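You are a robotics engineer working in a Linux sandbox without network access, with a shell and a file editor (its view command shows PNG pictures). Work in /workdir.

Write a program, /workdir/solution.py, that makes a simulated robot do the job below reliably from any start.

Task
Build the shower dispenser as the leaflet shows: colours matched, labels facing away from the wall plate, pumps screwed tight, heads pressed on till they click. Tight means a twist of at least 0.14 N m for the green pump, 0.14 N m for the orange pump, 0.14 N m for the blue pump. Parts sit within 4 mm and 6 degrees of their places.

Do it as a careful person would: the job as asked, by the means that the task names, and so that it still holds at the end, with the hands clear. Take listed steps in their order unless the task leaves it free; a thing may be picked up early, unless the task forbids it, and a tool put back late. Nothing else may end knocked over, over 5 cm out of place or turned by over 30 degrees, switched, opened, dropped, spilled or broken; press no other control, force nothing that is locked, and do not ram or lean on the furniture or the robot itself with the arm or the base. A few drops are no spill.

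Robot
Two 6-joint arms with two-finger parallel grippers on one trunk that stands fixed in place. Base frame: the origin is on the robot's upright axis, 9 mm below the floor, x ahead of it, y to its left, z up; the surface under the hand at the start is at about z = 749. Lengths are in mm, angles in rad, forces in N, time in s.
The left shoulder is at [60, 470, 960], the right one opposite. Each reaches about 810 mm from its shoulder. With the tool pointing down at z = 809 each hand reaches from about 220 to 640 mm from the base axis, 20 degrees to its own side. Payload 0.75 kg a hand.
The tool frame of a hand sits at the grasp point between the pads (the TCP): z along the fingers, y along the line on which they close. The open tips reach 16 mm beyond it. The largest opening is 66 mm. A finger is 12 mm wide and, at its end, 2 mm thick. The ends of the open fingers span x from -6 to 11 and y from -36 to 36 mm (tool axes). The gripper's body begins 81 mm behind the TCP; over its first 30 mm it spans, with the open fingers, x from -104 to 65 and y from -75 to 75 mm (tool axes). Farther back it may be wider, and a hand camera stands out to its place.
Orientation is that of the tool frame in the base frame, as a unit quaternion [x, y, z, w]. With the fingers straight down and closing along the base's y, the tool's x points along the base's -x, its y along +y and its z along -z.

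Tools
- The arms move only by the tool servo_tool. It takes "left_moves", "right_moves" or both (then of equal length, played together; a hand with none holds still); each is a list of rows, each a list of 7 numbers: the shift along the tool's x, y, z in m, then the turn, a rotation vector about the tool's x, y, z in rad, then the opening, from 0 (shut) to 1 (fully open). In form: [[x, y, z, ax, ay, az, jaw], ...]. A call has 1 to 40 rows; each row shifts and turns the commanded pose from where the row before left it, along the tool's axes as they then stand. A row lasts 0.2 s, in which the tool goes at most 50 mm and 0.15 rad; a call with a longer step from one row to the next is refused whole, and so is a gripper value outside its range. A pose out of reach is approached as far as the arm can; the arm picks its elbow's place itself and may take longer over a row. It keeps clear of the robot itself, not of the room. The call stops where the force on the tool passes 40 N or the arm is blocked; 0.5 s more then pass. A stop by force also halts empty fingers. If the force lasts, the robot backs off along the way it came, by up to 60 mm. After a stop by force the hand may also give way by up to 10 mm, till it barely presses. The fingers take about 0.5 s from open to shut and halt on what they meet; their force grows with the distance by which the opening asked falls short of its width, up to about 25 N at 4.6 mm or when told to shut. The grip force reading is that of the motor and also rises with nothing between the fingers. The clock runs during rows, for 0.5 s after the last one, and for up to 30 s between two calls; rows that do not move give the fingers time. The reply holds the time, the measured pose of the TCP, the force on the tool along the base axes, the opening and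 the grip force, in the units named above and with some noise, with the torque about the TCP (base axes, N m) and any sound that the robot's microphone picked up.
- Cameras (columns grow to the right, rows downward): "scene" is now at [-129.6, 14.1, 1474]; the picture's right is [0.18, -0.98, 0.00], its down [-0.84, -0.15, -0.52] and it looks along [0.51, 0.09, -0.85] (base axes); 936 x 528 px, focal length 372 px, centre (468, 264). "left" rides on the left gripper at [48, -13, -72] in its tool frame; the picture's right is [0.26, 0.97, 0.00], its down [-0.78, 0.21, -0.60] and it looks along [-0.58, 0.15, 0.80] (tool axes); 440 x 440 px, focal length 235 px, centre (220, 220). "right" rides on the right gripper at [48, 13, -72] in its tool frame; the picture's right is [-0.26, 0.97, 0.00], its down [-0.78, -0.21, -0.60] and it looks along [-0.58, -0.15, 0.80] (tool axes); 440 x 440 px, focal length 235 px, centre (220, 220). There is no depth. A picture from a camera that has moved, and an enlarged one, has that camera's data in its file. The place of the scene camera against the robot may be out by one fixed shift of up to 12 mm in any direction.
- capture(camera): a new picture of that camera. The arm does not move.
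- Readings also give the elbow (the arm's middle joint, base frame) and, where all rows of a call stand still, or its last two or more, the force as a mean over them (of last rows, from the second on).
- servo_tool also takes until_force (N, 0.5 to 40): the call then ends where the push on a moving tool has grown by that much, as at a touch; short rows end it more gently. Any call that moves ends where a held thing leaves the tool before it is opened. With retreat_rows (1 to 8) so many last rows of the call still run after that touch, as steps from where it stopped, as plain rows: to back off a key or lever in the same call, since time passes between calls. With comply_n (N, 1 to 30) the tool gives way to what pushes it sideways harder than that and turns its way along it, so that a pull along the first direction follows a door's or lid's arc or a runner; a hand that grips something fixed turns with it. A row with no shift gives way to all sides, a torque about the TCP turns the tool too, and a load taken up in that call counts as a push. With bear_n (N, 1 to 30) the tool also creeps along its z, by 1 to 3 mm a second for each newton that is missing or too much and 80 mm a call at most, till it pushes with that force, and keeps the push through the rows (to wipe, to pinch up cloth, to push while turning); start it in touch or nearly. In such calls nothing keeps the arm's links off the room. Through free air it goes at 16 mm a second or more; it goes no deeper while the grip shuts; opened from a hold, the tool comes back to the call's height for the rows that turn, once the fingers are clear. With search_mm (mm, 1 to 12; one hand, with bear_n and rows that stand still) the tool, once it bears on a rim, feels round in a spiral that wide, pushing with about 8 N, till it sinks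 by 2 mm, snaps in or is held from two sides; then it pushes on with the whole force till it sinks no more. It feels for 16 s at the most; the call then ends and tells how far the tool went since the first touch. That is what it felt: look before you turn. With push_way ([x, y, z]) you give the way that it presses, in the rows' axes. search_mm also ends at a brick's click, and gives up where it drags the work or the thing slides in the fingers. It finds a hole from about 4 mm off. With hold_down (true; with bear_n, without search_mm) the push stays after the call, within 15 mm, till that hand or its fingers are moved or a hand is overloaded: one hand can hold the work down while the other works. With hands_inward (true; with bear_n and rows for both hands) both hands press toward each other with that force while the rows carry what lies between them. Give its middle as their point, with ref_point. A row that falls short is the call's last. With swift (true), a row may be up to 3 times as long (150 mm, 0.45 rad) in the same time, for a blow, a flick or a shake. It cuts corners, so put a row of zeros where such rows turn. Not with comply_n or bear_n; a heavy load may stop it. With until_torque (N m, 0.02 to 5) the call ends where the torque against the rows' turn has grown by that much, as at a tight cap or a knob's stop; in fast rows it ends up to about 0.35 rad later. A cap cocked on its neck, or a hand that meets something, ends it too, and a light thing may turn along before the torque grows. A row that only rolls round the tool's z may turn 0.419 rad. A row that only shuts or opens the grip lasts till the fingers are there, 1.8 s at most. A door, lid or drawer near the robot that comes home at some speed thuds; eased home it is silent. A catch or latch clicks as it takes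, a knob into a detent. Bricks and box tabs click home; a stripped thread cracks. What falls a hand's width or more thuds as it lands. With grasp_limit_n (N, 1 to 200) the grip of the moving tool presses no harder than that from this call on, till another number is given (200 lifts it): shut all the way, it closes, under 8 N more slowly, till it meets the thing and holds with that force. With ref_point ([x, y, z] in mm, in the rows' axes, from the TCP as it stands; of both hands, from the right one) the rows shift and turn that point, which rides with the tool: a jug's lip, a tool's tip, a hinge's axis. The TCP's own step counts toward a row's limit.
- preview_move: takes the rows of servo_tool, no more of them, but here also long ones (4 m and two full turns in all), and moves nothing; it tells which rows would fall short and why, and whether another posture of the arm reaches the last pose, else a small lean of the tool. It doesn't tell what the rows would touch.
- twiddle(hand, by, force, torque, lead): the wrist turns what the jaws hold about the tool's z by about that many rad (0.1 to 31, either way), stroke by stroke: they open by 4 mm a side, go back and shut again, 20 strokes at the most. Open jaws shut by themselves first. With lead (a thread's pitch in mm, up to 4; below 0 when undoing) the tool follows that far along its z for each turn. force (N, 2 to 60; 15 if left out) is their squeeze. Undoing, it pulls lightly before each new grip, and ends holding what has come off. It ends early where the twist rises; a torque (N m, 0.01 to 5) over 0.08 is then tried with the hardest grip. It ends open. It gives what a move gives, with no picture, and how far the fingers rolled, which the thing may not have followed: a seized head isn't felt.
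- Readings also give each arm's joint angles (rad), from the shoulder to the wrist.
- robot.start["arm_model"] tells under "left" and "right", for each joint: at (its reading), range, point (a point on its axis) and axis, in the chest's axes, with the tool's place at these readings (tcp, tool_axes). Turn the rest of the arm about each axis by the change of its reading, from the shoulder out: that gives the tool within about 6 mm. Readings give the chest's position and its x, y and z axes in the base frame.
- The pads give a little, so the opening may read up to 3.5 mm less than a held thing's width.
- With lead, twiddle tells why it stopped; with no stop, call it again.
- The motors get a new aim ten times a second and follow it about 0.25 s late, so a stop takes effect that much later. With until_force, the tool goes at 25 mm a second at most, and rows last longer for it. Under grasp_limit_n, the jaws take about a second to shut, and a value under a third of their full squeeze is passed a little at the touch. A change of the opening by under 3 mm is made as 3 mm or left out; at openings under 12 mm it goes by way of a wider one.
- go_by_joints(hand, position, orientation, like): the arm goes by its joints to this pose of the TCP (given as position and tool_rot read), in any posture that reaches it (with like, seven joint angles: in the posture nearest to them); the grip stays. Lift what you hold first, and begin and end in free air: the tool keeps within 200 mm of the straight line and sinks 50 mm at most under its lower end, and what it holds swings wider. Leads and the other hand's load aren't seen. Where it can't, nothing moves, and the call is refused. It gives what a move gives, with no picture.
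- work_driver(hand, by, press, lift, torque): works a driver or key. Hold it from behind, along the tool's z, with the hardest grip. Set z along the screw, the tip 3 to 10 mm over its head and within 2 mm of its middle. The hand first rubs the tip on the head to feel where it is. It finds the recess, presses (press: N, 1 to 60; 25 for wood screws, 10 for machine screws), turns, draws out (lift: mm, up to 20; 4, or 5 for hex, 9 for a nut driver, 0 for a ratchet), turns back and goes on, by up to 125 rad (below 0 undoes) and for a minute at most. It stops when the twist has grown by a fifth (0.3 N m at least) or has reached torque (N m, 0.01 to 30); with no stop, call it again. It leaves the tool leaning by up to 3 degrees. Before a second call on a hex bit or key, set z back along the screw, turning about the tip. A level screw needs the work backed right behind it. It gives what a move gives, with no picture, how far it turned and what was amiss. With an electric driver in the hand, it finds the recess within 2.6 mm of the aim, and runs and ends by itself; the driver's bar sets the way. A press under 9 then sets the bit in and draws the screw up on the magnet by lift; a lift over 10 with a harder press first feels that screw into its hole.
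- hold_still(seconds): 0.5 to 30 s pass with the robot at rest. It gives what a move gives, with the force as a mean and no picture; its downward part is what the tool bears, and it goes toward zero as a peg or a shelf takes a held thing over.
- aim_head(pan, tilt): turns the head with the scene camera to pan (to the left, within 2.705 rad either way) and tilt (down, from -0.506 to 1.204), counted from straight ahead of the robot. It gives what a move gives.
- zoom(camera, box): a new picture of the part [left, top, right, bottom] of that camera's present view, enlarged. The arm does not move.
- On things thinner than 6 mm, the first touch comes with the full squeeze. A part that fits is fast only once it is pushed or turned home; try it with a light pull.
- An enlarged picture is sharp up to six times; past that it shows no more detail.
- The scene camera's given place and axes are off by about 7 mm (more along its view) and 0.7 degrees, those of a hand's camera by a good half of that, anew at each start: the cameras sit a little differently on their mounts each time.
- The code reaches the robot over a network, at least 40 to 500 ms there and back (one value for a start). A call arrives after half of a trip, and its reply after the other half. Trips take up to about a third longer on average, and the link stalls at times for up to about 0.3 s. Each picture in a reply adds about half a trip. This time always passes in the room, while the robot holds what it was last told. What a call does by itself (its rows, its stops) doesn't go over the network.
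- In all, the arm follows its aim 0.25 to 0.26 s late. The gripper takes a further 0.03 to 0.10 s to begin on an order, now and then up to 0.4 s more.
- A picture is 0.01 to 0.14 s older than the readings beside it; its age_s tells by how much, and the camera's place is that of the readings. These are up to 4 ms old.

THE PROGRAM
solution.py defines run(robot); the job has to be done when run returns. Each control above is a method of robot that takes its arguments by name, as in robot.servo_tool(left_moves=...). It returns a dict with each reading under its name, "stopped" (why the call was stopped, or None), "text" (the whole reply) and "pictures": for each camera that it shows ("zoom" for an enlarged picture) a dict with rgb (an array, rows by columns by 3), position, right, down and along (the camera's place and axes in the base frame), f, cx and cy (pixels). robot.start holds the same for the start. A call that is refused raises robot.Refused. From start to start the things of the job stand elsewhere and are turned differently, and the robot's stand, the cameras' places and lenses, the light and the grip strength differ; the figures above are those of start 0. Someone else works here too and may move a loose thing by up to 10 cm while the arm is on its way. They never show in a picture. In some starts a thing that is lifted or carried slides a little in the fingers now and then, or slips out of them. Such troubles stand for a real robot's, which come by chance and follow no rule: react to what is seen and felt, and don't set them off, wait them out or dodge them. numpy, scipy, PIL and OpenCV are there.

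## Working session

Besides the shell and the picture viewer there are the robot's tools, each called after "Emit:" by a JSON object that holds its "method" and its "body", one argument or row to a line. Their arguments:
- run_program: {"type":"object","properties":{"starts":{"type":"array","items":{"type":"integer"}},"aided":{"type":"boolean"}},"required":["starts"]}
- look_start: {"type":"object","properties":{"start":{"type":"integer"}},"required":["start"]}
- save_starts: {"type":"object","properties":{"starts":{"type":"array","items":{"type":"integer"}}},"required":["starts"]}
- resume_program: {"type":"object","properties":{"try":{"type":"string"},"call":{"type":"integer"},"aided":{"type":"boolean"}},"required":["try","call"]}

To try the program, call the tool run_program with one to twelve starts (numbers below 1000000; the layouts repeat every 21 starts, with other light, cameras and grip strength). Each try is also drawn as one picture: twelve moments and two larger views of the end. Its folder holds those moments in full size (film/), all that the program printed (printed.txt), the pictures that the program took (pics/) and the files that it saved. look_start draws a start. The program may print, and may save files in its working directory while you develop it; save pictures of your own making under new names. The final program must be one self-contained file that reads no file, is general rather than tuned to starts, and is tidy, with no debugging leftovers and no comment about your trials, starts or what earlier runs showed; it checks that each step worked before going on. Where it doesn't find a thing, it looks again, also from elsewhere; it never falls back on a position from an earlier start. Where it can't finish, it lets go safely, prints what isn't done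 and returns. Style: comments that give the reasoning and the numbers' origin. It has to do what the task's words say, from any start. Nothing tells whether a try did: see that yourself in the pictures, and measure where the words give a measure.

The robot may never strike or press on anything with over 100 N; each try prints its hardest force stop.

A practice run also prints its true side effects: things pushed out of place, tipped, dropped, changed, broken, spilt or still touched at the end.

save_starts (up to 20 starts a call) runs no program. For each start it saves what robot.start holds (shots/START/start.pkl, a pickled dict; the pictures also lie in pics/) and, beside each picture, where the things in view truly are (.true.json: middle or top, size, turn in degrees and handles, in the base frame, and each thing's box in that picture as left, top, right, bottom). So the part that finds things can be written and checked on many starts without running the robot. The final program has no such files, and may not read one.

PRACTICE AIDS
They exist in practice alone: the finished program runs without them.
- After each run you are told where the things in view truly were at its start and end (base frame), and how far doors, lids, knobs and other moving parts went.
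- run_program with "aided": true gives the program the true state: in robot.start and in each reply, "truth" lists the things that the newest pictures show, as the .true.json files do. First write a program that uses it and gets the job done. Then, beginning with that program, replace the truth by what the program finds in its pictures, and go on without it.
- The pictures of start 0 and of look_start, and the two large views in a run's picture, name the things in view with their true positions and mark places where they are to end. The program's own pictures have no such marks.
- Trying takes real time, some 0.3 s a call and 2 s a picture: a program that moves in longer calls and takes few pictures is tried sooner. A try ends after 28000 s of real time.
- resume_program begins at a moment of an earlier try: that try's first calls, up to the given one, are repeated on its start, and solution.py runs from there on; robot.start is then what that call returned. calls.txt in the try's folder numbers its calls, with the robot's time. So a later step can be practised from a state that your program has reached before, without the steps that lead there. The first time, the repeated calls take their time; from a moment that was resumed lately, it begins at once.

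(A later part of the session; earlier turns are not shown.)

Emit:
{"method": "run_program", "body": {
  "starts": [169,170,171,172,173,174,175,176,177,178]
}}

```text
start 169: the program ran to its end; ended at 1354 s after 793 calls; force stops 0; side effects: none; picture: runs/084_start169/film.png
truly, at the start (base frame, mm): dispenser bracket middle [586.0, -101.0, 767.0], turned 116.0 degrees; shampoo bottle middle [566.0, 360.0, 804.0], turned -20.0 degrees; green collar middle [632.0, 240.0, 736.0], turned -168.0 degrees; conditioner bottle middle [548.0, 80.0, 804.0], turned 163.0 degrees; orange collar middle [399.0, 301.0, 736.0], turned -175.0 degrees; body wash bottle middle [451.0, 124.0, 804.0], turned -92.0 degrees; blue collar middle [309.0, 330.0, 736.0], turned 23.0 degrees; neck plate middle [304.0, 81.0, 740.0], turned -86.0 degrees; green pump middle [375.0, -308.0, 743.0], turned 152.0 degrees; green pump head middle [465.0, -212.0, 741.0], turned -39.0 degrees; orange pump middle [365.0, -185.0, 744.0], turned -89.0 degrees; orange pump head middle [455.0, -275.0, 741.0], turned 73.0 degrees; blue pump middle [330.0, -366.0, 743.0], turned 133.0 degrees; blue pump head middle [406.0, -26.0, 741.0], turned 151.0 degrees
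truly, at the end (base frame, mm): dispenser bracket middle [338.0, 129.0, 767.0], turned 87.0 degrees; shampoo bottle middle [336.0, 54.0, 808.0], turned 86.0 degrees; green collar middle [336.0, 56.0, 859.0], turned 157.0 degrees; conditioner bottle middle [340.0, 129.0, 808.0], turned 86.0 degrees; orange collar middle [340.0, 130.0, 859.0], turned 60.0 degrees; body wash bottle middle [344.0, 204.0, 808.0], turned 86.0 degrees; blue collar middle [344.0, 205.0, 859.0], turned -56.0 degrees; neck plate middle [340.0, 131.0, 847.0], turned -93.0 degrees; green pump middle [336.0, 54.0, 829.0], turned -80.0 degrees; green pump head middle [347.0, 54.0, 904.0], turned 87.0 degrees; orange pump middle [340.0, 129.0, 829.0], turned 72.0 degrees; orange pump head middle [352.0, 129.0, 904.0], turned 88.0 degrees; blue pump middle [344.0, 204.0, 829.0], turned 58.0 degrees; blue pump head middle [356.0, 204.0, 904.0], turned 87.0 degrees
Trying to put the neck plate on: the left arm was stopped: stopped in row 1 (left hand): the held thing left the tool; the commanded pose is now the measured one
The dispenser is built.

start 170: the program ran to its end; ended at 1450 s after 863 calls; force stops 0; side effects: none; picture: runs/084_start170/film.png
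truly, at the start (base frame, mm): dispenser bracket middle [583.0, 32.0, 770.0], turned -101.0 degrees; shampoo bottle middle [419.0, 307.0, 808.0], turned -10.0 degrees; green collar middle [247.0, 452.0, 740.0], turned 160.0 degrees; conditioner bottle middle [541.0, 396.0, 808.0], turned 35.0 degrees; orange collar middle [322.0, 119.0, 740.0], turned 164.0 degrees; body wash bottle middle [585.0, 225.0, 808.0], turned 30.0 degrees; blue collar middle [481.0, 104.0, 740.0], turned -23.0 degrees; neck plate middle [449.0, -84.0, 743.0], turned -108.0 degrees; green pump middle [395.0, -123.0, 754.0], turned 79.0 degrees; green pump head middle [424.0, 230.0, 744.0], turned 155.0 degrees; orange pump middle [398.0, -247.0, 747.0], turned 16.0 degrees; orange pump head middle [604.0, -178.0, 744.0], turned -12.0 degrees; blue pump middle [592.0, -312.0, 747.0], turned 97.0 degrees; blue pump head middle [402.0, -356.0, 744.0], turned 12.0 degrees
truly, at the end (base frame, mm): dispenser bracket middle [323.0, 120.0, 770.0], turned -90.0 degrees; shampoo bottle middle [321.0, 195.0, 812.0], turned -90.0 degrees; green collar middle [321.0, 195.0, 863.0], turned 150.0 degrees; conditioner bottle middle [321.0, 120.0, 812.0], turned -90.0 degrees; orange collar middle [321.0, 120.0, 863.0], turned 14.0 degrees; body wash bottle middle [321.0, 44.0, 812.0], turned -90.0 degrees; blue collar middle [322.0, 45.0, 863.0], turned -94.0 degrees; neck plate middle [321.0, 120.0, 850.0], turned 90.0 degrees; green pump middle [321.0, 195.0, 832.0], turned 123.0 degrees; green pump head middle [310.0, 194.0, 908.0], turned -89.0 degrees; orange pump middle [321.0, 120.0, 832.0], turned -118.0 degrees; orange pump head middle [309.0, 120.0, 908.0], turned -89.0 degrees; blue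 pump middle [321.0, 44.0, 832.0], turned -105.0 degrees; blue pump head middle [310.0, 44.0, 908.0], turned -90.0 degrees
The dispenser is built.

start 171: the program ran to its end; ended at 1577 s after 951 calls; force stops 0; side effects: none; picture: runs/084_start171/film.png
truly, at the start (base frame, mm): dispenser bracket middle [530.0, 6.0, 784.0], turned -82.0 degrees; shampoo bottle middle [416.0, 208.0, 822.0], turned -64.0 degrees; green collar middle [334.0, 53.0, 754.0], turned 170.0 degrees; conditioner bottle middle [441.0, 394.0, 822.0], turned 151.0 degrees; orange collar middle [325.0, 213.0, 754.0], turned -116.0 degrees; body wash bottle middle [676.0, 76.0, 822.0], turned 51.0 degrees; blue collar middle [603.0, 295.0, 754.0], turned 140.0 degrees; neck plate middle [412.0, -86.0, 757.0], turned -104.0 degrees; green pump middle [576.0, -538.0, 761.0], turned 178.0 degrees; green pump head middle [489.0, -277.0, 758.0], turned -145.0 degrees; orange pump middle [356.0, -177.0, 761.0], turned 77.0 degrees; orange pump head middle [741.0, -145.0, 758.0], turned 90.0 degrees; blue pump middle [404.0, -188.0, 770.0], turned -151.0 degrees; blue pump head middle [513.0, -390.0, 758.0], turned -169.0 degrees
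truly, at the end (base frame, mm): dispenser bracket middle [443.0, 263.0, 784.0], turned -30.0 degrees; shampoo bottle middle [377.0, 299.0, 826.0], turned -31.0 degrees; green collar middle [377.0, 299.0, 877.0], turned 81.0 degrees; conditioner bottle middle [442.0, 261.0, 826.0], turned -30.0 degrees; orange collar middle [442.0, 261.0, 877.0], turned -120.0 degrees; body wash bottle middle [507.0, 224.0, 826.0], turned -32.0 degrees; blue collar middle [507.0, 224.0, 877.0], turned -107.0 degrees; neck plate middle [442.0, 262.0, 864.0], turned 150.0 degrees; green pump middle [377.0, 299.0, 846.0], turned 81.0 degrees; green pump head middle [371.0, 289.0, 922.0], turned -30.0 degrees; orange pump middle [442.0, 261.0, 846.0], turned 104.0 degrees; orange pump head middle [741.0, -145.0, 758.0], turned 90.0 degrees; blue pump middle [507.0, 224.0, 846.0], turned 69.0 degrees; blue pump head middle [513.0, -390.0, 758.0], turned -169.0 degrees
Trying to put the blue bottle in: the blue bottle has left the fingers
Trying to put the blue bottle in: the blue bottle has slipped
Trying to press the orange head on: no grasp takes the orange head to its place
Trying to press the orange head on: no grasp takes the orange head to its place
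Trying to press the orange head on: no grasp takes the orange head to its place
Trying to press the orange head on: no grasp takes the orange head to its place
Trying to press the orange head on: no grasp takes the orange head to its place
Trying to press the orange head on: no grasp takes the orange head to its place
Trying to press the orange head on: no grasp takes the orange head to its place
Trying to press the orange head on: no grasp takes the orange head to its place
Trying to press the orange head on: no grasp takes the orange head to its place
Not done: press the orange head on, press the blue head on

start 172: the program ran to its end; ended at 1320 s after 788 calls; force stops 0; side effects: none; picture: runs/084_start172/film.png
truly, at the start (base frame, mm): dispenser bracket middle [475.0, -60.0, 781.0], turned 1.0 degrees; shampoo bottle middle [317.0, 155.0, 819.0], turned -155.0 degrees; green collar middle [505.0, -179.0, 751.0], turned -7.0 degrees; conditioner bottle middle [406.0, 153.0, 819.0], turned 103.0 degrees; orange collar middle [566.0, 38.0, 751.0], turned -86.0 degrees; body wash bottle middle [372.0, 57.0, 819.0], turned -108.0 degrees; blue collar middle [493.0, 267.0, 751.0], turned 118.0 degrees; neck plate middle [367.0, -225.0, 754.0], turned -129.0 degrees; green pump middle [411.0, -592.0, 758.0], turned -169.0 degrees; green pump head middle [323.0, -520.0, 755.0], turned 158.0 degrees; orange pump middle [511.0, -194.0, 759.0], turned -27.0 degrees; orange pump head middle [565.0, -404.0, 755.0], turned 65.0 degrees; blue pump middle [320.0, -536.0, 767.0], turned -69.0 degrees; blue pump head middle [501.0, -245.0, 755.0], turned 112.0 degrees; dispenser leaflet middle [736.0, -159.0, 879.0], turned -88.0 degrees
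truly, at the end (base frame, mm): dispenser bracket middle [320.0, -138.0, 781.0], turned -105.0 degrees; shampoo bottle middle [338.0, -65.0, 823.0], turned -106.0 degrees; green collar middle [339.0, -65.0, 874.0], turned 38.0 degrees; conditioner bottle middle [318.0, -137.0, 823.0], turned -107.0 degrees; orange collar middle [318.0, -138.0, 874.0], turned -98.0 degrees; body wash bottle middle [298.0, -210.0, 823.0], turned -107.0 degrees; blue collar middle [298.0, -210.0, 874.0], turned 27.0 degrees; neck plate middle [318.0, -137.0, 861.0], turned -106.0 degrees; green pump middle [338.0, -65.0, 843.0], turned -43.0 degrees; green pump head middle [327.0, -61.0, 919.0], turned -106.0 degrees; orange pump middle [318.0, -137.0, 843.0], turned -20.0 degrees; orange pump head middle [307.0, -134.0, 919.0], turned -105.0 degrees; blue pump middle [298.0, -210.0, 843.0], turned -111.0 degrees; blue pump head middle [287.0, -207.0, 919.0], turned -105.0 degrees
The dispenser is built.

start 173: the program ran to its end; ended at 1240 s after 773 calls; force stops 0; side effects: none; picture: runs/084_start173/film.png
truly, at the start (base frame, mm): dispenser bracket middle [457.0, 85.0, 778.0], turned 148.0 degrees; shampoo bottle middle [639.0, 84.0, 815.0], turned 141.0 degrees; green collar middle [655.0, 224.0, 747.0], turned -168.0 degrees; conditioner bottle middle [626.0, 427.0, 815.0], turned -14.0 degrees; orange collar middle [366.0, 409.0, 747.0], turned -38.0 degrees; body wash bottle middle [445.0, 524.0, 815.0], turned -153.0 degrees; blue collar middle [445.0, 265.0, 747.0], turned 55.0 degrees; neck plate middle [478.0, -165.0, 751.0], turned 10.0 degrees; green pump middle [596.0, -480.0, 754.0], turned 157.0 degrees; green pump head middle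 [474.0, -423.0, 752.0], turned 25.0 degrees; orange pump middle [440.0, -208.0, 761.0], turned -112.0 degrees; orange pump head middle [417.0, -57.0, 752.0], turned 97.0 degrees; blue pump middle [540.0, -444.0, 755.0], turned 126.0 degrees; blue pump head middle [612.0, -377.0, 752.0], turned 120.0 degrees
truly, at the end (base frame, mm): dispenser bracket middle [358.0, 165.0, 778.0], turned 103.0 degrees; shampoo bottle middle [377.0, 92.0, 819.0], turned 102.0 degrees; green collar middle [377.0, 92.0, 870.0], turned 103.0 degrees; conditioner bottle middle [360.0, 165.0, 819.0], turned 102.0 degrees; orange collar middle [361.0, 165.0, 870.0], turned -50.0 degrees; body wash bottle middle [344.0, 238.0, 819.0], turned 102.0 degrees; blue collar middle [344.0, 238.0, 870.0], turned 50.0 degrees; neck plate middle [361.0, 165.0, 858.0], turned 103.0 degrees; green pump middle [377.0, 92.0, 840.0], turned -97.0 degrees; green pump head middle [388.0, 94.0, 915.0], turned 101.0 degrees; orange pump middle [360.0, 165.0, 840.0], turned 143.0 degrees; orange pump head middle [371.0, 168.0, 915.0], turned 103.0 degrees; blue pump middle [344.0, 238.0, 840.0], turned -115.0 degrees; blue pump head middle [355.0, 240.0, 915.0], turned 103.0 degrees
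Trying to put the neck plate on: the orange pump has moved
The dispenser is built.

start 174: the program ran to its end; ended at 1310 s after 707 calls; force stops 0; side effects: none; picture: runs/084_start174/film.png
truly, at the start (base frame, mm): dispenser bracket middle [432.0, -138.0, 777.0], turned 84.0 degrees; shampoo bottle middle [619.0, 394.0, 814.0], turned 81.0 degrees; green collar middle [395.0, 254.0, 746.0], turned -141.0 degrees; conditioner bottle middle [300.0, 318.0, 814.0], turned -113.0 degrees; orange collar middle [571.0, 150.0, 746.0], turned 139.0 degrees; body wash bottle middle [539.0, 53.0, 814.0], turned 176.0 degrees; blue collar middle [527.0, -74.0, 746.0], turned 174.0 degrees; neck plate middle [292.0, 75.0, 750.0], turned 85.0 degrees; green pump middle [345.0, -174.0, 753.0], turned 137.0 degrees; green pump head middle [386.0, -324.0, 751.0], turned 13.0 degrees; orange pump middle [459.0, -463.0, 753.0], turned -47.0 degrees; orange pump head middle [408.0, -461.0, 751.0], turned 91.0 degrees; blue pump middle [633.0, -337.0, 754.0], turned 157.0 degrees; blue pump head middle [383.0, 68.0, 751.0], turned 95.0 degrees
truly, at the end (base frame, mm): dispenser bracket middle [323.0, -126.0, 777.0], turned 90.0 degrees; shampoo bottle middle [325.0, -200.0, 818.0], turned 89.0 degrees; green collar middle [324.0, -199.0, 869.0], turned 54.0 degrees; conditioner bottle middle [324.0, -126.0, 818.0], turned 90.0 degrees; orange collar middle [325.0, -126.0, 869.0], turned 137.0 degrees; body wash bottle middle [325.0, -50.0, 818.0], turned 89.0 degrees; blue collar middle [325.0, -50.0, 869.0], turned -171.0 degrees; neck plate middle [325.0, -125.0, 857.0], turned -90.0 degrees; green pump middle [325.0, -200.0, 839.0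], turned -15.0 degrees; green pump head middle [336.0, -200.0, 914.0], turned 91.0 degrees; orange pump middle [324.0, -126.0, 839.0], turned 121.0 degrees; orange pump head middle [336.0, -126.0, 914.0], turned 90.0 degrees; blue pump middle [325.0, -50.0, 839.0], turned 141.0 degrees; blue pump head middle [336.0, -51.0, 914.0], turned 89.0 degrees
The dispenser is built.

start 175: the program ran to its end; ended at 1698 s after 864 calls; force stops 0; side effects: none; picture: runs/084_start175/film.png
truly, at the start (base frame, mm): dispenser bracket middle [450.0, -45.0, 768.0], turned -89.0 degrees; shampoo bottle middle [508.0, 161.0, 806.0], turned -53.0 degrees; green collar middle [423.0, 128.0, 738.0], turned -14.0 degrees; conditioner bottle middle [483.0, 272.0, 806.0], turned 104.0 degrees; body wash bottle middle [584.0, -87.0, 806.0], turned -90.0 degrees; blue collar middle [354.0, 245.0, 738.0], turned 107.0 degrees; neck plate middle [308.0, 49.0, 741.0], turned 91.0 degrees; green pump middle [578.0, -371.0, 745.0], turned -133.0 degrees; green pump head middle [366.0, -341.0, 742.0], turned 45.0 degrees; orange pump middle [304.0, -384.0, 745.0], turned 1.0 degrees; orange pump head middle [260.0, -148.0, 742.0], turned 162.0 degrees; blue pump middle [266.0, -69.0, 745.0], turned -147.0 degrees; blue pump head middle [581.0, -198.0, 742.0], turned 14.0 degrees
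truly, at the end (base frame, mm): dispenser bracket middle [371.0, -174.0, 768.0], turned 43.0 degrees; shampoo bottle middle [317.0, -226.0, 810.0], turned 43.0 degrees; green collar middle [318.0, -225.0, 861.0], turned -148.0 degrees; conditioner bottle middle [372.0, -175.0, 810.0], turned 43.0 degrees; orange collar middle [373.0, -174.0, 861.0], turned 29.0 degrees; body wash bottle middle [427.0, -123.0, 810.0], turned 42.0 degrees; blue collar middle [427.0, -124.0, 861.0], turned -30.0 degrees; neck plate middle [372.0, -175.0, 848.0], turned 43.0 degrees; green pump middle [317.0, -226.0, 830.0], turned -59.0 degrees; green pump head middle [326.0, -234.0, 906.0], turned 46.0 degrees; orange pump middle [372.0, -175.0, 830.0], turned 142.0 degrees; orange pump head middle [380.0, -183.0, 906.0], turned 43.0 degrees; blue pump middle [427.0, -123.0, 830.0], turned -2.0 degrees; blue pump head middle [435.0, -131.0, 906.0], turned 44.0 degrees
The dispenser is built.

start 176: the program ran to its end; ended at 1349 s after 826 calls; force stops 0; side effects: none; picture: runs/084_start176/film.png
truly, at the start (base frame, mm): dispenser bracket middle [631.0, -201.0, 779.0], turned 104.0 degrees; shampoo bottle middle [671.0, 116.0, 816.0], turned -6.0 degrees; green collar middle [490.0, 19.0, 748.0], turned -20.0 degrees; conditioner bottle middle [419.0, 107.0, 816.0], turned -8.0 degrees; orange collar middle [496.0, 217.0, 748.0], turned -57.0 degrees; body wash bottle middle [636.0, -29.0, 816.0], turned -165.0 degrees; blue collar middle [724.0, 267.0, 748.0], turned -7.0 degrees; neck plate middle [412.0, -130.0, 752.0], turned 113.0 degrees; green pump middle [274.0, -566.0, 755.0], turned -147.0 degrees; green pump head middle [611.0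, -396.0, 753.0], turned -99.0 degrees; orange pump middle [404.0, -374.0, 756.0], turned -58.0 degrees; orange pump head middle [468.0, -662.0, 753.0], turned -32.0 degrees; blue pump middle [463.0, -496.0, 756.0], turned -175.0 degrees
truly, at the end (base frame, mm): dispenser bracket middle [444.0, -161.0, 779.0], turned 121.0 degrees; shampoo bottle middle [483.0, -225.0, 820.0], turned 120.0 degrees; green collar middle [483.0, -224.0, 871.0], turned -64.0 degrees; conditioner bottle middle [445.0, -160.0, 820.0], turned 121.0 degrees; orange collar middle [445.0, -159.0, 871.0], turned -23.0 degrees; body wash bottle middle [407.0, -95.0, 820.0], turned 119.0 degrees; blue collar middle [407.0, -95.0, 871.0], turned -29.0 degrees; neck plate middle [445.0, -160.0, 859.0], turned 121.0 degrees; green pump middle [483.0, -225.0, 841.0], turned -109.0 degrees; green pump head middle [493.0, -218.0, 916.0], turned 122.0 degrees; orange pump middle [445.0, -160.0, 841.0], turned -98.0 degrees; orange pump head middle [455.0, -154.0, 916.0], turned 121.0 degrees; blue pump middle [407.0, -95.0, 841.0], turned 111.0 degrees; blue pump head middle [417.0, -89.0, 916.0], turned 121.0 degrees
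Trying to put the blue collar on: the blue collar has turned too far in the fingers
The dispenser is built.

start 177: the program ran to its end; ended at 1255 s after 752 calls; force stops 0; side effects: none; picture: runs/084_start177/film.png
truly, at the start (base frame, mm): dispenser bracket middle [505.0, -20.0, 772.0], turned 180.0 degrees; shampoo bottle middle [561.0, 394.0, 810.0], turned 97.0 degrees; green collar middle [388.0, 54.0, 742.0], turned -160.0 degrees; conditioner bottle middle [333.0, 325.0, 810.0], turned 124.0 degrees; orange collar middle [606.0, 146.0, 742.0], turned -30.0 degrees; body wash bottle middle [519.0, 181.0, 810.0], turned -1.0 degrees; blue collar middle [556.0, 247.0, 742.0], turned 4.0 degrees; neck plate middle [287.0, 123.0, 745.0], turned 95.0 degrees; green pump middle [454.0, -568.0, 749.0], turned 29.0 degrees; green pump head middle [441.0, -213.0, 746.0], turned -25.0 degrees; orange pump middle [280.0, -170.0, 749.0], turned -156.0 degrees; orange pump head middle [311.0, -511.0, 746.0], turned -38.0 degrees; blue pump middle [304.0, -394.0, 749.0], turned 177.0 degrees; blue pump head middle [424.0, -418.0, 746.0], turned -16.0 degrees
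truly, at the end (base frame, mm): dispenser bracket middle [343.0, -162.0, 772.0], turned 59.0 degrees; shampoo bottle middle [306.0, -228.0, 814.0], turned 59.0 degrees; green collar middle [307.0, -228.0, 865.0], turned 52.0 degrees; conditioner bottle middle [345.0, -163.0, 814.0], turned 58.0 degrees; orange collar middle [346.0, -163.0, 865.0], turned -91.0 degrees; body wash bottle middle [384.0, -98.0, 814.0], turned 59.0 degrees; blue collar middle [384.0, -98.0, 865.0], turned -89.0 degrees; neck plate middle [345.0, -163.0, 852.0], turned -121.0 degrees; green pump middle [306.0, -228.0, 834.0], turned -20.0 degrees; green pump head middle [316.0, -233.0, 910.0], turned 62.0 degrees; orange pump middle [345.0, -163.0, 834.0], turned -59.0 degrees; orange pump head middle [355.0, -169.0, 910.0], turned 60.0 degrees; blue pump middle [384.0, -98.0, 834.0], turned -152.0 degrees; blue pump head middle [394.0, -104.0, 910.0], turned 60.0 degrees
The dispenser is built.

start 178: the program ran to its end; ended at 1403 s after 825 calls; force stops 0; side effects: none; picture: runs/084_start178/film.png
truly, at the start (base frame, mm): dispenser bracket middle [521.0, -9.0, 769.0], turned 95.0 degrees; shampoo bottle middle [400.0, 151.0, 806.0], turned -11.0 degrees; green collar middle [317.0, 305.0, 738.0], turned 167.0 degrees; conditioner bottle middle [349.0, 54.0, 806.0], turned 67.0 degrees; orange collar middle [574.0, 252.0, 738.0], turned -3.0 degrees; body wash bottle middle [428.0, -76.0, 806.0], turned 161.0 degrees; blue collar middle [445.0, 238.0, 738.0], turned 145.0 degrees; neck plate middle [328.0, -253.0, 742.0], turned -172.0 degrees; green pump middle [386.0, -411.0, 745.0], turned 162.0 degrees; green pump head middle [295.0,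 -367.0, 743.0], turned 145.0 degrees; orange pump middle [306.0, -542.0, 746.0], turned -81.0 degrees; orange pump head middle [422.0, -595.0, 743.0], turned -94.0 degrees; blue pump middle [590.0, -264.0, 745.0], turned 127.0 degrees
truly, at the end (base frame, mm): dispenser bracket middle [297.0, -144.0, 769.0], turned 90.0 degrees; shampoo bottle middle [297.0, -220.0, 810.0], turned 89.0 degrees; green collar middle [298.0, -219.0, 861.0], turned 5.0 degrees; conditioner bottle middle [299.0, -144.0, 810.0], turned 88.0 degrees; orange collar middle [299.0, -144.0, 861.0], turned -11.0 degrees; body wash bottle middle [300.0, -69.0, 810.0], turned 89.0 degrees; blue collar middle [301.0, -68.0, 861.0], turned -55.0 degrees; neck plate middle [299.0, -144.0, 849.0], turned -91.0 degrees; green pump middle [297.0, -220.0, 831.0], turned -52.0 degrees; green pump head middle [309.0, -220.0, 906.0], turned 89.0 degrees; orange pump middle [299.0, -144.0, 831.0], turned -20.0 degrees; orange pump head middle [310.0, -144.0, 906.0], turned 89.0 degrees; blue pump middle [300.0, -69.0, 831.0], turned 69.0 degrees; blue pump head middle [311.0, -69.0, 906.0], turned 91.0 degrees
The dispenser is built.
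```

View /workdir/runs/084_start171/film.png

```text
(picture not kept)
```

```bash
cd /workdir && cp -r src src_v11 && cat src/75_grasps.py && ls runs/084_start171 | head -40 | tr '\n' ' '
```

```text
# ---------------------------------------------------------------------------------------------
# Choosing arm and grasp, and places to set a part down where one grasp cannot do it all
# ---------------------------------------------------------------------------------------------

SPARE_OPENING = 13.0  # beyond a part's width, to take it and to let it go
LIFT = 20.0           # straight up from the table
HEAVY_REACH = 565.0   # with the hand farther out than this, the shoulder is too weak to lift the bracket
# Costs only rank the choices: setting a part down on its way, and clearing another out of the hand's way.
RELAY_COST, CLEARING_COST = 4.0, 9.0


class Grasp:
    """The tool's pose in a part's frame, the width between the fingers there, and how much it is disliked."""

    def __init__(self, tool, width, cost):
        self.tool, self.width, self.cost = tool, width, cost
        self.opening = min(width + SPARE_OPENING, FULL_OPENING)


def pinches(frame, width, depth, tilts, cost=0.0, floor=-FAR):
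    """Grasps that close along a frame's y axis, tilted (in degrees) about that axis from straight down.

    The tips reach up to depth beyond the frame's origin, but their corners stay above the floor.
    """
    grasps = []
    for tilt, flip in itertools.product(np.radians(tilts), (0, np.pi)):
        deepest = (frame[2, 3] - floor - 6 * abs(np.sin(tilt))) / max(np.cos(tilt), 0.1)
        tool = frame @ turn("y", np.pi + tilt) @ turn("z", flip) @ shift(-TIP_SIDE, 0, min(depth, deepest) - TIP_REACH)
        grasps.append(Grasp(tool, width, cost))
    return grasps


@functools.lru_cache(maxsize=None)
def grasps_for(part):
    kind, across, leaning = part.kind, turn("z", np.pi / 2), np.arange(-60, 61, 10)
    if kind == "bottle":
        # It is taken just below its shoulder. One that has fallen over may be in reach only by its neck or its foot.
        by_body = [pinches(shift(z=height) @ axis, width, depth, tilts, cost + (width - 46) / 12)
                   for height, depth, tilts, cost in ((101, 17, range(-90, 91, 15), 0), (35, 12, range(100, 261, 20), 6))
                   for axis, width in ((np.eye(4), 46), (across, 52))]
        by_neck = [pinches(shift(z=133) @ turn("z", a), 24, 11, (-85, -65, -45, 45, 65, 85), 5, SHOULDER + 3)
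                   for a in full_circle(16)[:8]]
        return sum(by_body + by_neck, [])
    if kind == "bracket":
        # It is taken by its wall plate, or by the two walls between neighbouring pockets.
        by_pockets = [pinches(shift(x, 5, 26) @ across, 21, 8, (-20, -30, -45), 2) for x in (-37.5, 37.5)]
        by_wall = [pinches(shift(x, 30.5, 54), 3, 16, np.arange(-70, 71, 10), abs(x) / 15, LIP + 3) for x in (-45, 0, 45)]
        return sum(by_pockets + by_wall, [])
    if kind == "plate":
        # It is taken by its long edges, or, with no room beside it, through two neighbouring holes.
        by_holes = [pinches(shift(x, 0, PLATE_TOP) @ across, 48, 7, (-30, -15, 0, 15, 30), 4) for x in (-37.5, 37.5)]
        return sum(by_holes + [pinches(shift(x, 0, 9), 54, 9, leaning, abs(x) / 12, 2) for x in (-25, 0, 25)], [])
    if kind == "collar":
        return pinches(shift(z=5), 37, 4, leaning, 0, 1.2)
    if kind == "pump":
        # It is taken across its cap, or, with no room on one side, by the cap's edge from top to bottom.
        by_sides = [pinches(shift(z=10.5), 34, depth, np.arange(-130, 131, 10), cost) for depth, cost in ((10, 0), (4, 3))]
        grasps = sum(by_sides, pinches(shift(z=CAP_TOP / 2) @ turn("x", np.pi / 2), CAP_TOP, -9, (60, 120), 4))
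        for grasp in grasps:
            grasp.cost += 3 * (grasp.tool[2, 0] < -0.4)  # the end of a tube on the camera's own side is out of its view
        return grasps
    # A head is taken beside its spout; the more the fingers lean over that, the less askew they can be.
    grasps = sum((pinches(shift(z=10) @ across @ turn("z", a), 22, 8, leaning[leaning >= 85 * abs(a) - 60], 2 * abs(a), 2.5)
                  for a in (0, -0.23, 0.23, -0.55, 0.55)), [])
    # One that has fallen over is taken from the spout's tip to its back, which rights it from its side,
    # or else by its two faces or above its spout, to be laid on its side.
    for rests, middle, axis, width, depth, floor in ((part.rests[:3], (0, -11.5, 14.5), np.eye(4), 44, 8, 1.5),
                                                     (part.rests[1:3], (0, 0, HEAD_TOP / 2), across, HEAD_TOP, 8, 3),
                                                     (part.rests[3:], (0, 0, 0), np.eye(4), 22, 5, 7.5)):
        for rest in rests:
            lying = pinches(shift(*carry(rest, middle)[:2], floor + 9) @ axis, width, depth, leaning, floor=floor)
            grasps += [Grasp(inverse(rest) @ grasp.tool, width, 5) for grasp in lying]
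    return grasps


def equivalents(part, T):
    """Poses at which the part looks just as it does at T; a lying round part's y axis stays about level."""
    if not part.round:
        return np.array([T @ turn("z", a) for a in full_circle(2 if part.kind == "plate" else 1)])
    row, spins = 0, full_circle(24)
    if abs(T[2, 2]) < 0.9:
        row, spins = 2, spins[abs(np.sin(spins)) < 0.6]
    return np.array([T @ turn("z", np.arctan2(T[row, 1], T[row, 0]) + a) for a in spins])


def backed_off(tools, distance):
    """The tool's pose drawn back half along its fingers and half upwards."""
    moved = tools.copy()
    moved[..., :3, 3] += distance * unit(np.array([0, 0, 1]) - tools[..., :3, 2])
    return moved


def approach_balls(tools, opening):
    """Centres and radii of the balls that cover the hand at these poses and on its last way there."""
    balls = hand_balls(opening)
    centres = [carry_each(backed_off(tools, distance), balls) for distance in (0, 20, 45)]
    return np.concatenate(centres, -2), np.tile(balls[:, 3], 3)


def strain(q):
    """A cost that grows near the ends of the joints' ranges, with a rolled forearm, which sags, and with
    a stretched arm, which lands less exactly."""
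    margin = np.maximum(np.minimum(q - JOINT_LOW, JOINT_HIGH - q), 0)
    return ((1.5 * np.exp(-margin / 0.12) + 6 * np.exp(-margin / 0.02)).sum(-1)
            + 0.3 * abs(q[..., 3]) + 4 * np.exp(-margin[..., 2] / 0.2))


def haul(arm, part, tools):
    """The way that a part has to be dragged towards the shoulder before it can be lifted."""
    inward = (arm.model.shoulder[:3, 3] - tools[..., :3, 3] + 100 * tools[..., :3, 2]) * (1, 1, 0)
    excess = np.linalg.norm(inward, axis=-1, keepdims=True) - HEAVY_REACH
    return unit(inward) * np.maximum(excess, 0) * (part.kind == "bracket")


def reach_costs(arm, part, tools, travel, dragging=False):
    """Cost of holding the part with the tool at these poses and straight above them; infinite out of reach."""
    stages, way = np.array([tools] * 3), haul(arm, part, tools)
    stages[..., :3, 3] += [share * (way + (0, 0, travel + 10)) for share in (0, 0.5, 1)]
    q, drag = arm.model.solve(stages), np.linalg.norm(way, axis=-1)
    possible = within_range(q).all(0) & (abs(np.diff(q, axis=0)).max((0, -1)) < 0.25 + travel / 400 + drag / 150)
    costs = strain(q).max(0) + 2 * (1 + tools[..., 2, 2]) + np.sqrt(drag) / 2
    return np.where(possible & (dragging | (drag == 0)), costs, np.inf)


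class Place:
    """A pose for a part on some base, the height from which it goes straight down there, a dislike,
    and the place to which it is then slid, if any."""

    def __init__(self, base, local, travel=LIFT, cost=0.0, then=None):
        self.base, self.local, self.travel, self.cost, self.then = base, local, travel, cost, then

    @property
    def pose(self):
        return self.base.pose @ self.local


class Planner:
    """The cheapest way of one part to its goal, as a chain of grasps with stops on the table between them.

    A part that is only to be put aside makes at least one stop. What is now at its goal does not count
    then, and a way on from the stop is liked but not needed.
    """

    def __init__(self, room, part, goal, grasps, aside=False):
        self.room, self.part, self.goal, self.grasps, self.aside = room, part, goal, grasps, aside
        self.tools = np.array([grasp.tool for grasp in grasps])
        self.dislike = np.array([grasp.cost for grasp in grasps])
        self.openings = np.array([grasp.opening for grasp in grasps])
        self.items, self.table = room.items(part), room.sight.table
        self.spot_items = self.items + [block for owner, block in room.reserved if owner is not part]

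    def _off_table(self, tools):
        """Which of these poses (any x grasps) keep the hand out of the table."""
        balls = np.array([hand_balls(opening) for opening in self.openings])
        heights = np.einsum("...gj,gnj->...gn", tools[..., 2, :3], balls[..., :3]) + tools[..., 2, 3:]
        return (heights - balls[..., 3]).min(-1) > self.table.pose[2, 3] - 1.5

    def costs(self, place, items):
        """Cost for each arm, equivalent pose and grasp of having the hand at this place, among these items."""
        tools = equivalents(self.part, place.pose)[:, None] @ self.tools
        costs = np.array([reach_costs(arm, self.part, tools, place.travel, place.base is self.part)
                          for arm in self.room.arms])
        costs[:, ~self._off_table(tools)] = np.inf
        for opening in np.unique(self.openings):
            chosen = np.isfinite(costs).any(0) & (self.openings == opening)
            gap = clearance(items, *approach_balls(tools[chosen], opening))
            costs[:, chosen] += np.interp(gap, (-2.5, 0, 3, 10), (15, 3, 1, 0), left=np.inf)
        return np.maximum(costs, self.costs(place.then, items)) if place.then else costs

    def least_cost(self, place, items):
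        return (self.costs(place, items) + self.dislike).min()

    def spots(self, rest):
        """Free places on the table for the part lying in this way; those with more room are liked better."""
        part = self.part
        headings = full_circle({"collar": 1, "bracket": 24}.get(part.kind, 12))
        poses = level_poses(np.arange(270, 600, 40), np.arange(-440, 441, 55), headings) @ rest
        skin = carry_each(self.table.pose @ poses, part.shape.skin[::max(1, len(part.shape.skin) // 60)])
        gaps = np.minimum(clearance(self.spot_items, skin, 15) + 15, self.room.sight.inside_rim(skin).min(1) - 40)
        return [Place(self.table, T, cost=4 * np.exp(-(gap - 15) / 10)) for T, gap in zip(poses, gaps) if gap > 15]

    def _rough_costs(self, spots):
        """Costs (spots x arms x grasps) by reach alone, for spots that differ only in position and heading."""
        tools = np.array([equivalents(self.part, spot.pose) for spot in spots])[:, :, None]
        spin, grasp = np.nonzero(self._off_table(tools[0] @ self.tools))
        costs = np.full((len(spots), 2, tools.shape[1], len(self.grasps)), np.inf)
        for first, (number, arm) in itertools.product(range(0, len(spots), 200), enumerate(self.room.arms)):
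            some = slice(first, first + 200)
            costs[some, number, spin, grasp] = reach_costs(arm, self.part, tools[some, spin, 0] @ self.tools[grasp], LIFT)
        return costs.min(2)

    def cheapest(self, first_costs):
        """Given the costs (arms x grasps) of getting hold of the part: the arm's number, the grasp's
        number, and the place to take it next."""
        goal_costs = (np.minimum(self.costs(self.goal, []), 2 * CLEARING_COST) if self.aside
                      else self.costs(self.goal, self.items)).min(1)
        places, total = [self.goal], (first_costs + self.dislike + goal_costs)[None]
        if self.aside or not total.min() < first_costs.min() + goal_costs.min() + RELAY_COST:
            spots, costs = [], []
            for rest in self.part.rests:
                if more := self.spots(rest):
                    spots, costs = spots + more, [*costs, *self._rough_costs(more)]
                    places = [self.goal, *spots]
                    total = self._with_stops(first_costs, goal_costs, spots, np.array(costs))
                    if np.isfinite(total.min()):
                        break
        if not np.isfinite(total.min()):
            raise Setback(f"no grasp takes the {self.part.name} to its place")
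        place, arm, grasp = np.unravel_index(total.argmin(), total.shape)
        return arm, grasp, places[place]

    def _with_stops(self, first_costs, goal_costs, spots, costs):
        """The whole cost by way of the goal and each spot, with up to three stops. The slow test for things
        in the way is made only for the spots on the best chain, until that chain no longer changes."""
        fees, tested = np.array([spot.cost + RELAY_COST for spot in spots]), set()
        while True:
            levels = [np.concatenate([goal_costs[None], np.full(costs.shape, np.inf)])]
            for _ in range(3):
                from_spot = fees + (costs + self.dislike + levels[0].min(0)).min((1, 2))
                levels.insert(0, np.concatenate([goal_costs[None], costs + from_spot[:, None, None]]))
            if self.aside:
                levels[0][0] = np.inf
            holding, chain_of_spots = first_costs, set()
            for onward in levels:
                spot = (holding + self.dislike + onward).min((1, 2)).argmin() - 1
                if spot < 0:
                    break
                holding = costs[spot]
                chain_of_spots.add(spot)
            if chain_of_spots <= tested:
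                return first_costs + self.dislike + levels[0]
            for spot in chain_of_spots - tested:
                costs[spot] = self.costs(spots[spot], self.spot_items).min(1)
            tested |= chain_of_spots
bal calls.txt film film.png log.pkl pics printed.txt solution.py state_041.pkl state_046.pkl state_085.pkl state_123.pkl state_155.pkl state_165.pkl state_187.pkl state_263.pkl state_348.pkl state_374.pkl state_427.pkl state_459.pkl state_513.pkl state_564.pkl state_614.pkl state_672.pkl state_732.pkl state_787.pkl state_860.pkl state_864.pkl state_874.pkl state_884.pkl state_894.pkl state_904.pkl state_914.pkl state_924.pkl state_934.pkl state_944.pkl state_951.pkl trace.txt 
```

```bash
cd /workdir && cat src/80_handler.py
```

```text
# ---------------------------------------------------------------------------------------------
# Taking and putting parts
# ---------------------------------------------------------------------------------------------

READY = 75.0  # the hand looks at a part from this far back before it takes it, and after it has let go
PUSH_GAP = 10.0  # between a part and the bottle that comes down to push it
TIPS = np.array([TIP_SIDE, 0, TIP_REACH])


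def settle(arm, tool, within, point=TIPS):
    """Comes to a pose in stages, and corrects until a point of the tool is that close across the table."""
    back = unit(arm.model.pose[:3, 3] - tool[:3, 3])
    arm.move(arm.line_to(shift(*8 * back) @ tool), SLOW)
    home_in(arm, tool, within, point)


def home_in(arm, tool, within, point):
    for _ in range(4):
        arm.move([arm.nearest(tool, point)], CREEP)
        if np.linalg.norm((carry(arm.model.pose, point) - carry(tool, point)) * (1, 1, 0.25)) < within:
            break


def withdraw(arm):
    arm.move(arm.line_to(backed_off(arm.model.pose, READY)), SLOW)


@contextlib.contextmanager
def venture(arm):
    """If anything goes wrong in the tight spot that the hand now enters, it comes straight back out."""
    start = arm.model.pose
    try:
        yield
    except Setback:
        if arm.jaw == 0 and not arm.held:
            arm.set_jaw(arm.opening + SPARE_OPENING)
        arm.move(arm.line_to(start), SLOW)
        raise


class Handler(Scout):
    """Takes parts and puts them down. destinations holds the place at which each part is to end."""

    def __init__(self, robot):
        super().__init__(robot)
        self.destinations = {}

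    def clearable(self, part):
        """The things that may be put aside to make room for a part."""
        waiting = [part, *(owner for owner, _ in self.room.reserved)]
        return [other for other in self.sight.loose() if other not in waiting]

    def choose_grasp(self, part, goal, aside, inertia):
        """The arm and grasp that best get the part to the goal; inertia is the cost of a rad of joint travel."""
        planner = Planner(self.room, part, goal, grasps_for(part), aside)
        here, poses = Place(part, np.eye(4), goal.travel if part.holder else LIFT), equivalents(part, part.pose)
        costs = np.minimum(planner.costs(here, planner.items),
                           planner.costs(here, self.room.items(part, *self.clearable(part))) + CLEARING_COST)
        ready = backed_off(poses[:, None] @ planner.tools, READY)
        costs += [inertia * np.linalg.norm(arm.model.solve(ready) - arm.q, axis=-1) for arm in self.arms]
        try:
            number, choice, _ = planner.cheapest(costs.min(1))
        except Setback:
            self.examine(part)  # the next try is not to fail on the same mistake in the map
            raise
        # The map takes over that one of the part's equivalent poses to which the grasp belongs.
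        self.kalman.reframe(part, inverse(part.pose) @ poses[costs[number, :, choice].argmin()])
        trace("plan", self, part, self.arms[number], planner.grasps[choice], costs[number, :, choice].min())
        return self.arms[number], planner.grasps[choice]

    def make_room(self, arm, part, grasp):
        """Puts aside the first thing that lies on the part, or in its way or the hand's. Returns whether there was one."""
        tool = part.pose @ grasp.tool
        centres, radii = approach_balls(tool, grasp.opening)
        drag = haul(arm, part, tool)
        lifted = [(part.shape, shift(z=height) @ part.pose) for height in range(4, 40, 4)]
        dragged = [(part.shape, shift(*share * drag) @ part.pose) for share in (0.25, 0.5, 0.75, 1) if drag.any()]
        for other in self.clearable(part):
            skin = carry(other.pose, other.shape.skin)
            if min(clearance([other.item], centres, radii - 1), clearance(lifted, skin, -0.5), clearance(dragged, skin, 8)) <= 0:
                around = part.surroundings(25)
                needed = np.vstack([around, around + drag, centres - radii[:, None], centres + radii[:, None]])
                self.room.reserved.append((part, (block_shape(needed.min(0), needed.max(0), TABLE), np.eye(4))))
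                try:
                    self.put_aside(other)
                finally:
                    self.room.reserved.pop()
                return True
        return False

    def put_aside(self, part):
        trace("say", "ASIDE", part.name)
        arm = self.pick(part, self.destinations[part], aside=True)
        self.set_down(arm, self.carry_on(arm, self.destinations[part], aside=True))

    def pick(self, part, goal, aside=False):
        """Takes the part and lifts it. Returns the arm."""
        if part in self.lost or not part.known:
            self.search(part)
        seen = False
        for _ in range(9):
            # Once the hand is there, it keeps its grasp unless another is much better.
            arm, grasp = self.choose_grasp(part, goal, aside, 2 if seen else 0.2)
            ready = limited(arm.model.solve(backed_off(part.pose @ grasp.tool, READY)))
            if self.make_room(arm, part, grasp):
                seen = False
            elif seen and abs(ready - arm.q).max() < 0.15:
                grasp.cost += 2  # if this grasp does not get the job done, others get their turn
                with venture(arm):
                    self.grip(arm, part, grasp, goal.travel if part.holder else LIFT)
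                return arm
            else:
                arm.jaw = FULL_OPENING
                self.travel(arm, ready)
                seen = self.confirm(arm, part)
        raise Setback(f"the {part.name} does not keep still")

    def grip(self, arm, part, grasp, travel):
        """Closes in on the part, with a last look just before the fingers pass it, grips it and lifts it."""
        arm.jaw, planned = grasp.opening, part.pose @ grasp.tool
        settle(arm, backed_off(planned, 36 if part.kind in ("bottle", "bracket") else 24), 1.5)
        there = self.look(arm, parts=[part])[1][part]
        tool = part.pose @ grasp.tool
        if there is False or np.linalg.norm(tool[:3, 3] - planned[:3, 3]) > 5:
            raise Setback(f"the {part.name} has moved")
        arm.move(arm.line_to(backed_off(tool, 8)), SLOW)
        arm.move(arm.line_to(tool), CREEP, touching=True)
        arm.set_jaw(0)
        trace("gripped", self, part, arm, grasp)
        if not max(grasp.width - 5, EMPTY) < arm.opening < grasp.width + 3:
            raise Setback(f"the fingers missed the {part.name}")
        self.kalman.loosen(part, [2, 2, 0.5, 0.005, 0.005, 0.1], shift(*tool[:3, 3]))
        self.kalman.hand_over(part, arm.model)
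        arm.held, arm.taken_at = part, tool
        if (drag := haul(arm, part, tool)).any():
            arm.taken_at = shift(*drag) @ tool
            arm.move(arm.line_to(shift(z=2) @ arm.taken_at), CREEP, touching=True)
        # It goes straight up, unless something overhangs it; then it leaves the way that the hand came.
        upright, slanted = arm.line_to(shift(z=travel + 15) @ arm.taken_at), arm.line_to(backed_off(arm.taken_at, 45))
        tight = travel == LIFT and self.room.gaps(arm, upright[1:]).min() < min(self.room.gaps(arm, slanted[1:]).min(), 5)
        arm.move(slanted if tight else upright, SLOW)
        self.check_grip(arm)

    def check_grip(self, arm, touched=(), close_on=None, parts=None):
        """Sees how the part sits in the fingers, and that it still does."""
        verdicts = self.look(arm, touched, close_on, parts)[1]
        if verdicts[arm.held] is False:
            raise Setback(f"the {arm.held.name} has slipped")
        return verdicts

    @staticmethod
    def above(arm, place, height):
        """The tool's pose with its load this high above a place."""
        return shift(z=height) @ place.pose @ inverse(arm.held.local)

    def carry_on(self, arm, goal, aside=False):
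        """Takes the held part to above the goal, or above the next stop on its way there. Returns that place."""
        part, number = arm.held, self.arms.index(arm)
        grasps = [Grasp(inverse(part.local), arm.opening, 0), *grasps_for(part)]
        planner, first_costs = Planner(self.room, part, goal, grasps, aside), np.full((2, len(grasps)), np.inf)
        first_costs[number, 0] = 0
        chosen = planner.cheapest(first_costs)[2]
        wanted = equivalents(part, chosen.pose)[planner.costs(chosen, planner.items)[number, :, 0].argmin()]
        place = Place(chosen, inverse(chosen.pose) @ wanted, chosen.travel)
        trace("bring", self, part, arm, place, chosen is goal)
        self.travel(arm, arm.model.solve(self.above(arm, place, place.travel + 25)))
        return place

    def bring(self, part, goal):
        """Gets the part to above the goal. Returns the arm that holds it, and the goal as turned for that grasp."""
        for _ in range(5):
            arm = self.pick(part, goal)
            place = self.carry_on(arm, goal)
            if place.base is goal:
                return arm, place
            self.set_down(arm, place)
        raise Setback(f"the {part.name} gets no nearer to its place")

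    def lower(self, arm, place, height):
        self.check_grip(arm)
        with venture(arm):
            settle(arm, self.above(arm, place, 10), 2, arm.held.local[:3, 3])
            arm.move(arm.line_to(self.above(arm, place, height)), CREEP, touching=True)

    def set_down(self, arm, place):
        """Stands the held part on the table."""
        part = arm.held
        self.lower(arm, place, -1)
        self.release(arm)
        self.sight.lay(part, inverse(self.table.pose) @ place.pose, FLAT)
        withdraw(arm)
        self.confirm(arm, part)

    def choose_push(self, part, bottle):
        """The stroke of a bottle's flat side that leaves the part easiest to take, however it turns on
        the way: the place at which the bottle starts and the way that it goes, or None if no stroke helps."""
        taking, pushing = (Planner(self.room, thing, None, grasps_for(thing)) for thing in (part, bottle))
        items, table = self.room.items(part, bottle), self.table.pose
        middle, skin = carry(part.pose, part.anchor), carry(part.pose, part.shape.skin)

        def hardship(way, angle):
            end = shift(*middle + way) @ turn("z", angle) @ shift(*-middle) @ part.pose
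            return min(taking.least_cost(Place(self.table, inverse(table) @ end), items), 20)

        best = hardship(0, 0), None
        for angle, length in grid(full_circle(24), np.arange(40, 270, 25)):
            along = turn("z", angle)
            ways = np.linspace(0, length, 6)[:, None] * along[:3, 0]
            behind = ((skin - middle) @ along[:3, 0]).min() - PUSH_GAP - bottle.shape.corners[-1, 0]
            start = shift(*(middle - table[:3, 3])[:2]) @ along @ shift(x=behind)
            if (min(clearance(items, carry(table @ start, bottle.shape.skin) + ways[:, None], 6).min(),
                    clearance(items, middle + ways[2:], 20)) < 0 or self.sight.inside_rim(middle + ways[-1]) < 50):
                continue
            cost = length / 150 + np.mean([hardship(ways[-1], a) for a in full_circle(7)])
            for side in full_circle(4) if cost < best[0] else ():
                place = None
                for way in ways[::-1]:
                    place = Place(self.table, shift(*way) @ start @ turn("z", side), then=place)
                best = min(best, (cost + pushing.least_cost(place, items) / 4, (place, ways[-1])), key=by_cost)
        return best[1]

    def push_free(self, part):
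        """Shoves a part into the open with a bottle, which reaches lower than the fingers. Returns whether it did."""
        bottles = [thing for thing in self.sight.loose() if thing.kind == "bottle"]
        bottle = min(bottles, key=lambda thing: np.linalg.norm((thing.pose - part.pose)[:3, 3]), default=None)
        if not (push := bottle and self.choose_push(part, bottle)):
            return False
        start, stroke = push
        trace("say", "NUDGE", part.name, part.pose[:2, 3], stroke)
        arm, place = self.bring(bottle, start)
        self.lower(arm, place, 3)
        self.lost.add(part)
        end = shift(*stroke) @ self.above(arm, place, 3)
        with venture(arm):
            arm.move(arm.line_to(end), CREEP, touching=True)
        self.kalman.reset(part, None, shift(*stroke - PUSH_GAP * unit(stroke)) @ part.pose, MOVED)
        arm.move(arm.line_to(shift(z=35) @ shift(*-15 * unit(stroke)) @ end), SLOW)
        self.set_down(arm, self.carry_on(arm, self.destinations[bottle], aside=True))
        self.examine(part)
        return True

    def release(self, arm):
        part, arm.held = arm.held, None
        self.kalman.hand_over(part, None)
        self.kalman.loosen(part, [1.5, 1.5, 3, 0.04, 0.04, 0.03])
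        arm.set_jaw(arm.opening + SPARE_OPENING)

    def free_hand(self, arm):
        """Sets down what the hand still holds after a setback: on a free spot, or else where it came from."""
        part = arm.held
        arm.set_jaw(0)
        if arm.opening > EMPTY:
            with contextlib.suppress(Setback):
                self.set_down(arm, self.carry_on(arm, self.destinations[part], aside=True))
                if part.kind == "head":  # one that did not go on may be upside down, which shows only in its spout
                    self.examine(part)
        if arm.held and arm.opening > EMPTY:
            lowest = carry(arm.taken_at @ part.local, part.shape.skin)[:, 2].min()
            tool = shift(z=max(self.table.pose[2, 3] - lowest, 0) + 2) @ arm.taken_at
            self.travel(arm, arm.model.solve(shift(z=45) @ tool))
            arm.play(arm.line_to(tool), touching=True, until_force=15)
        if arm.held:
            self.release(arm)
            self.lost.add(part)
            withdraw(arm)
```

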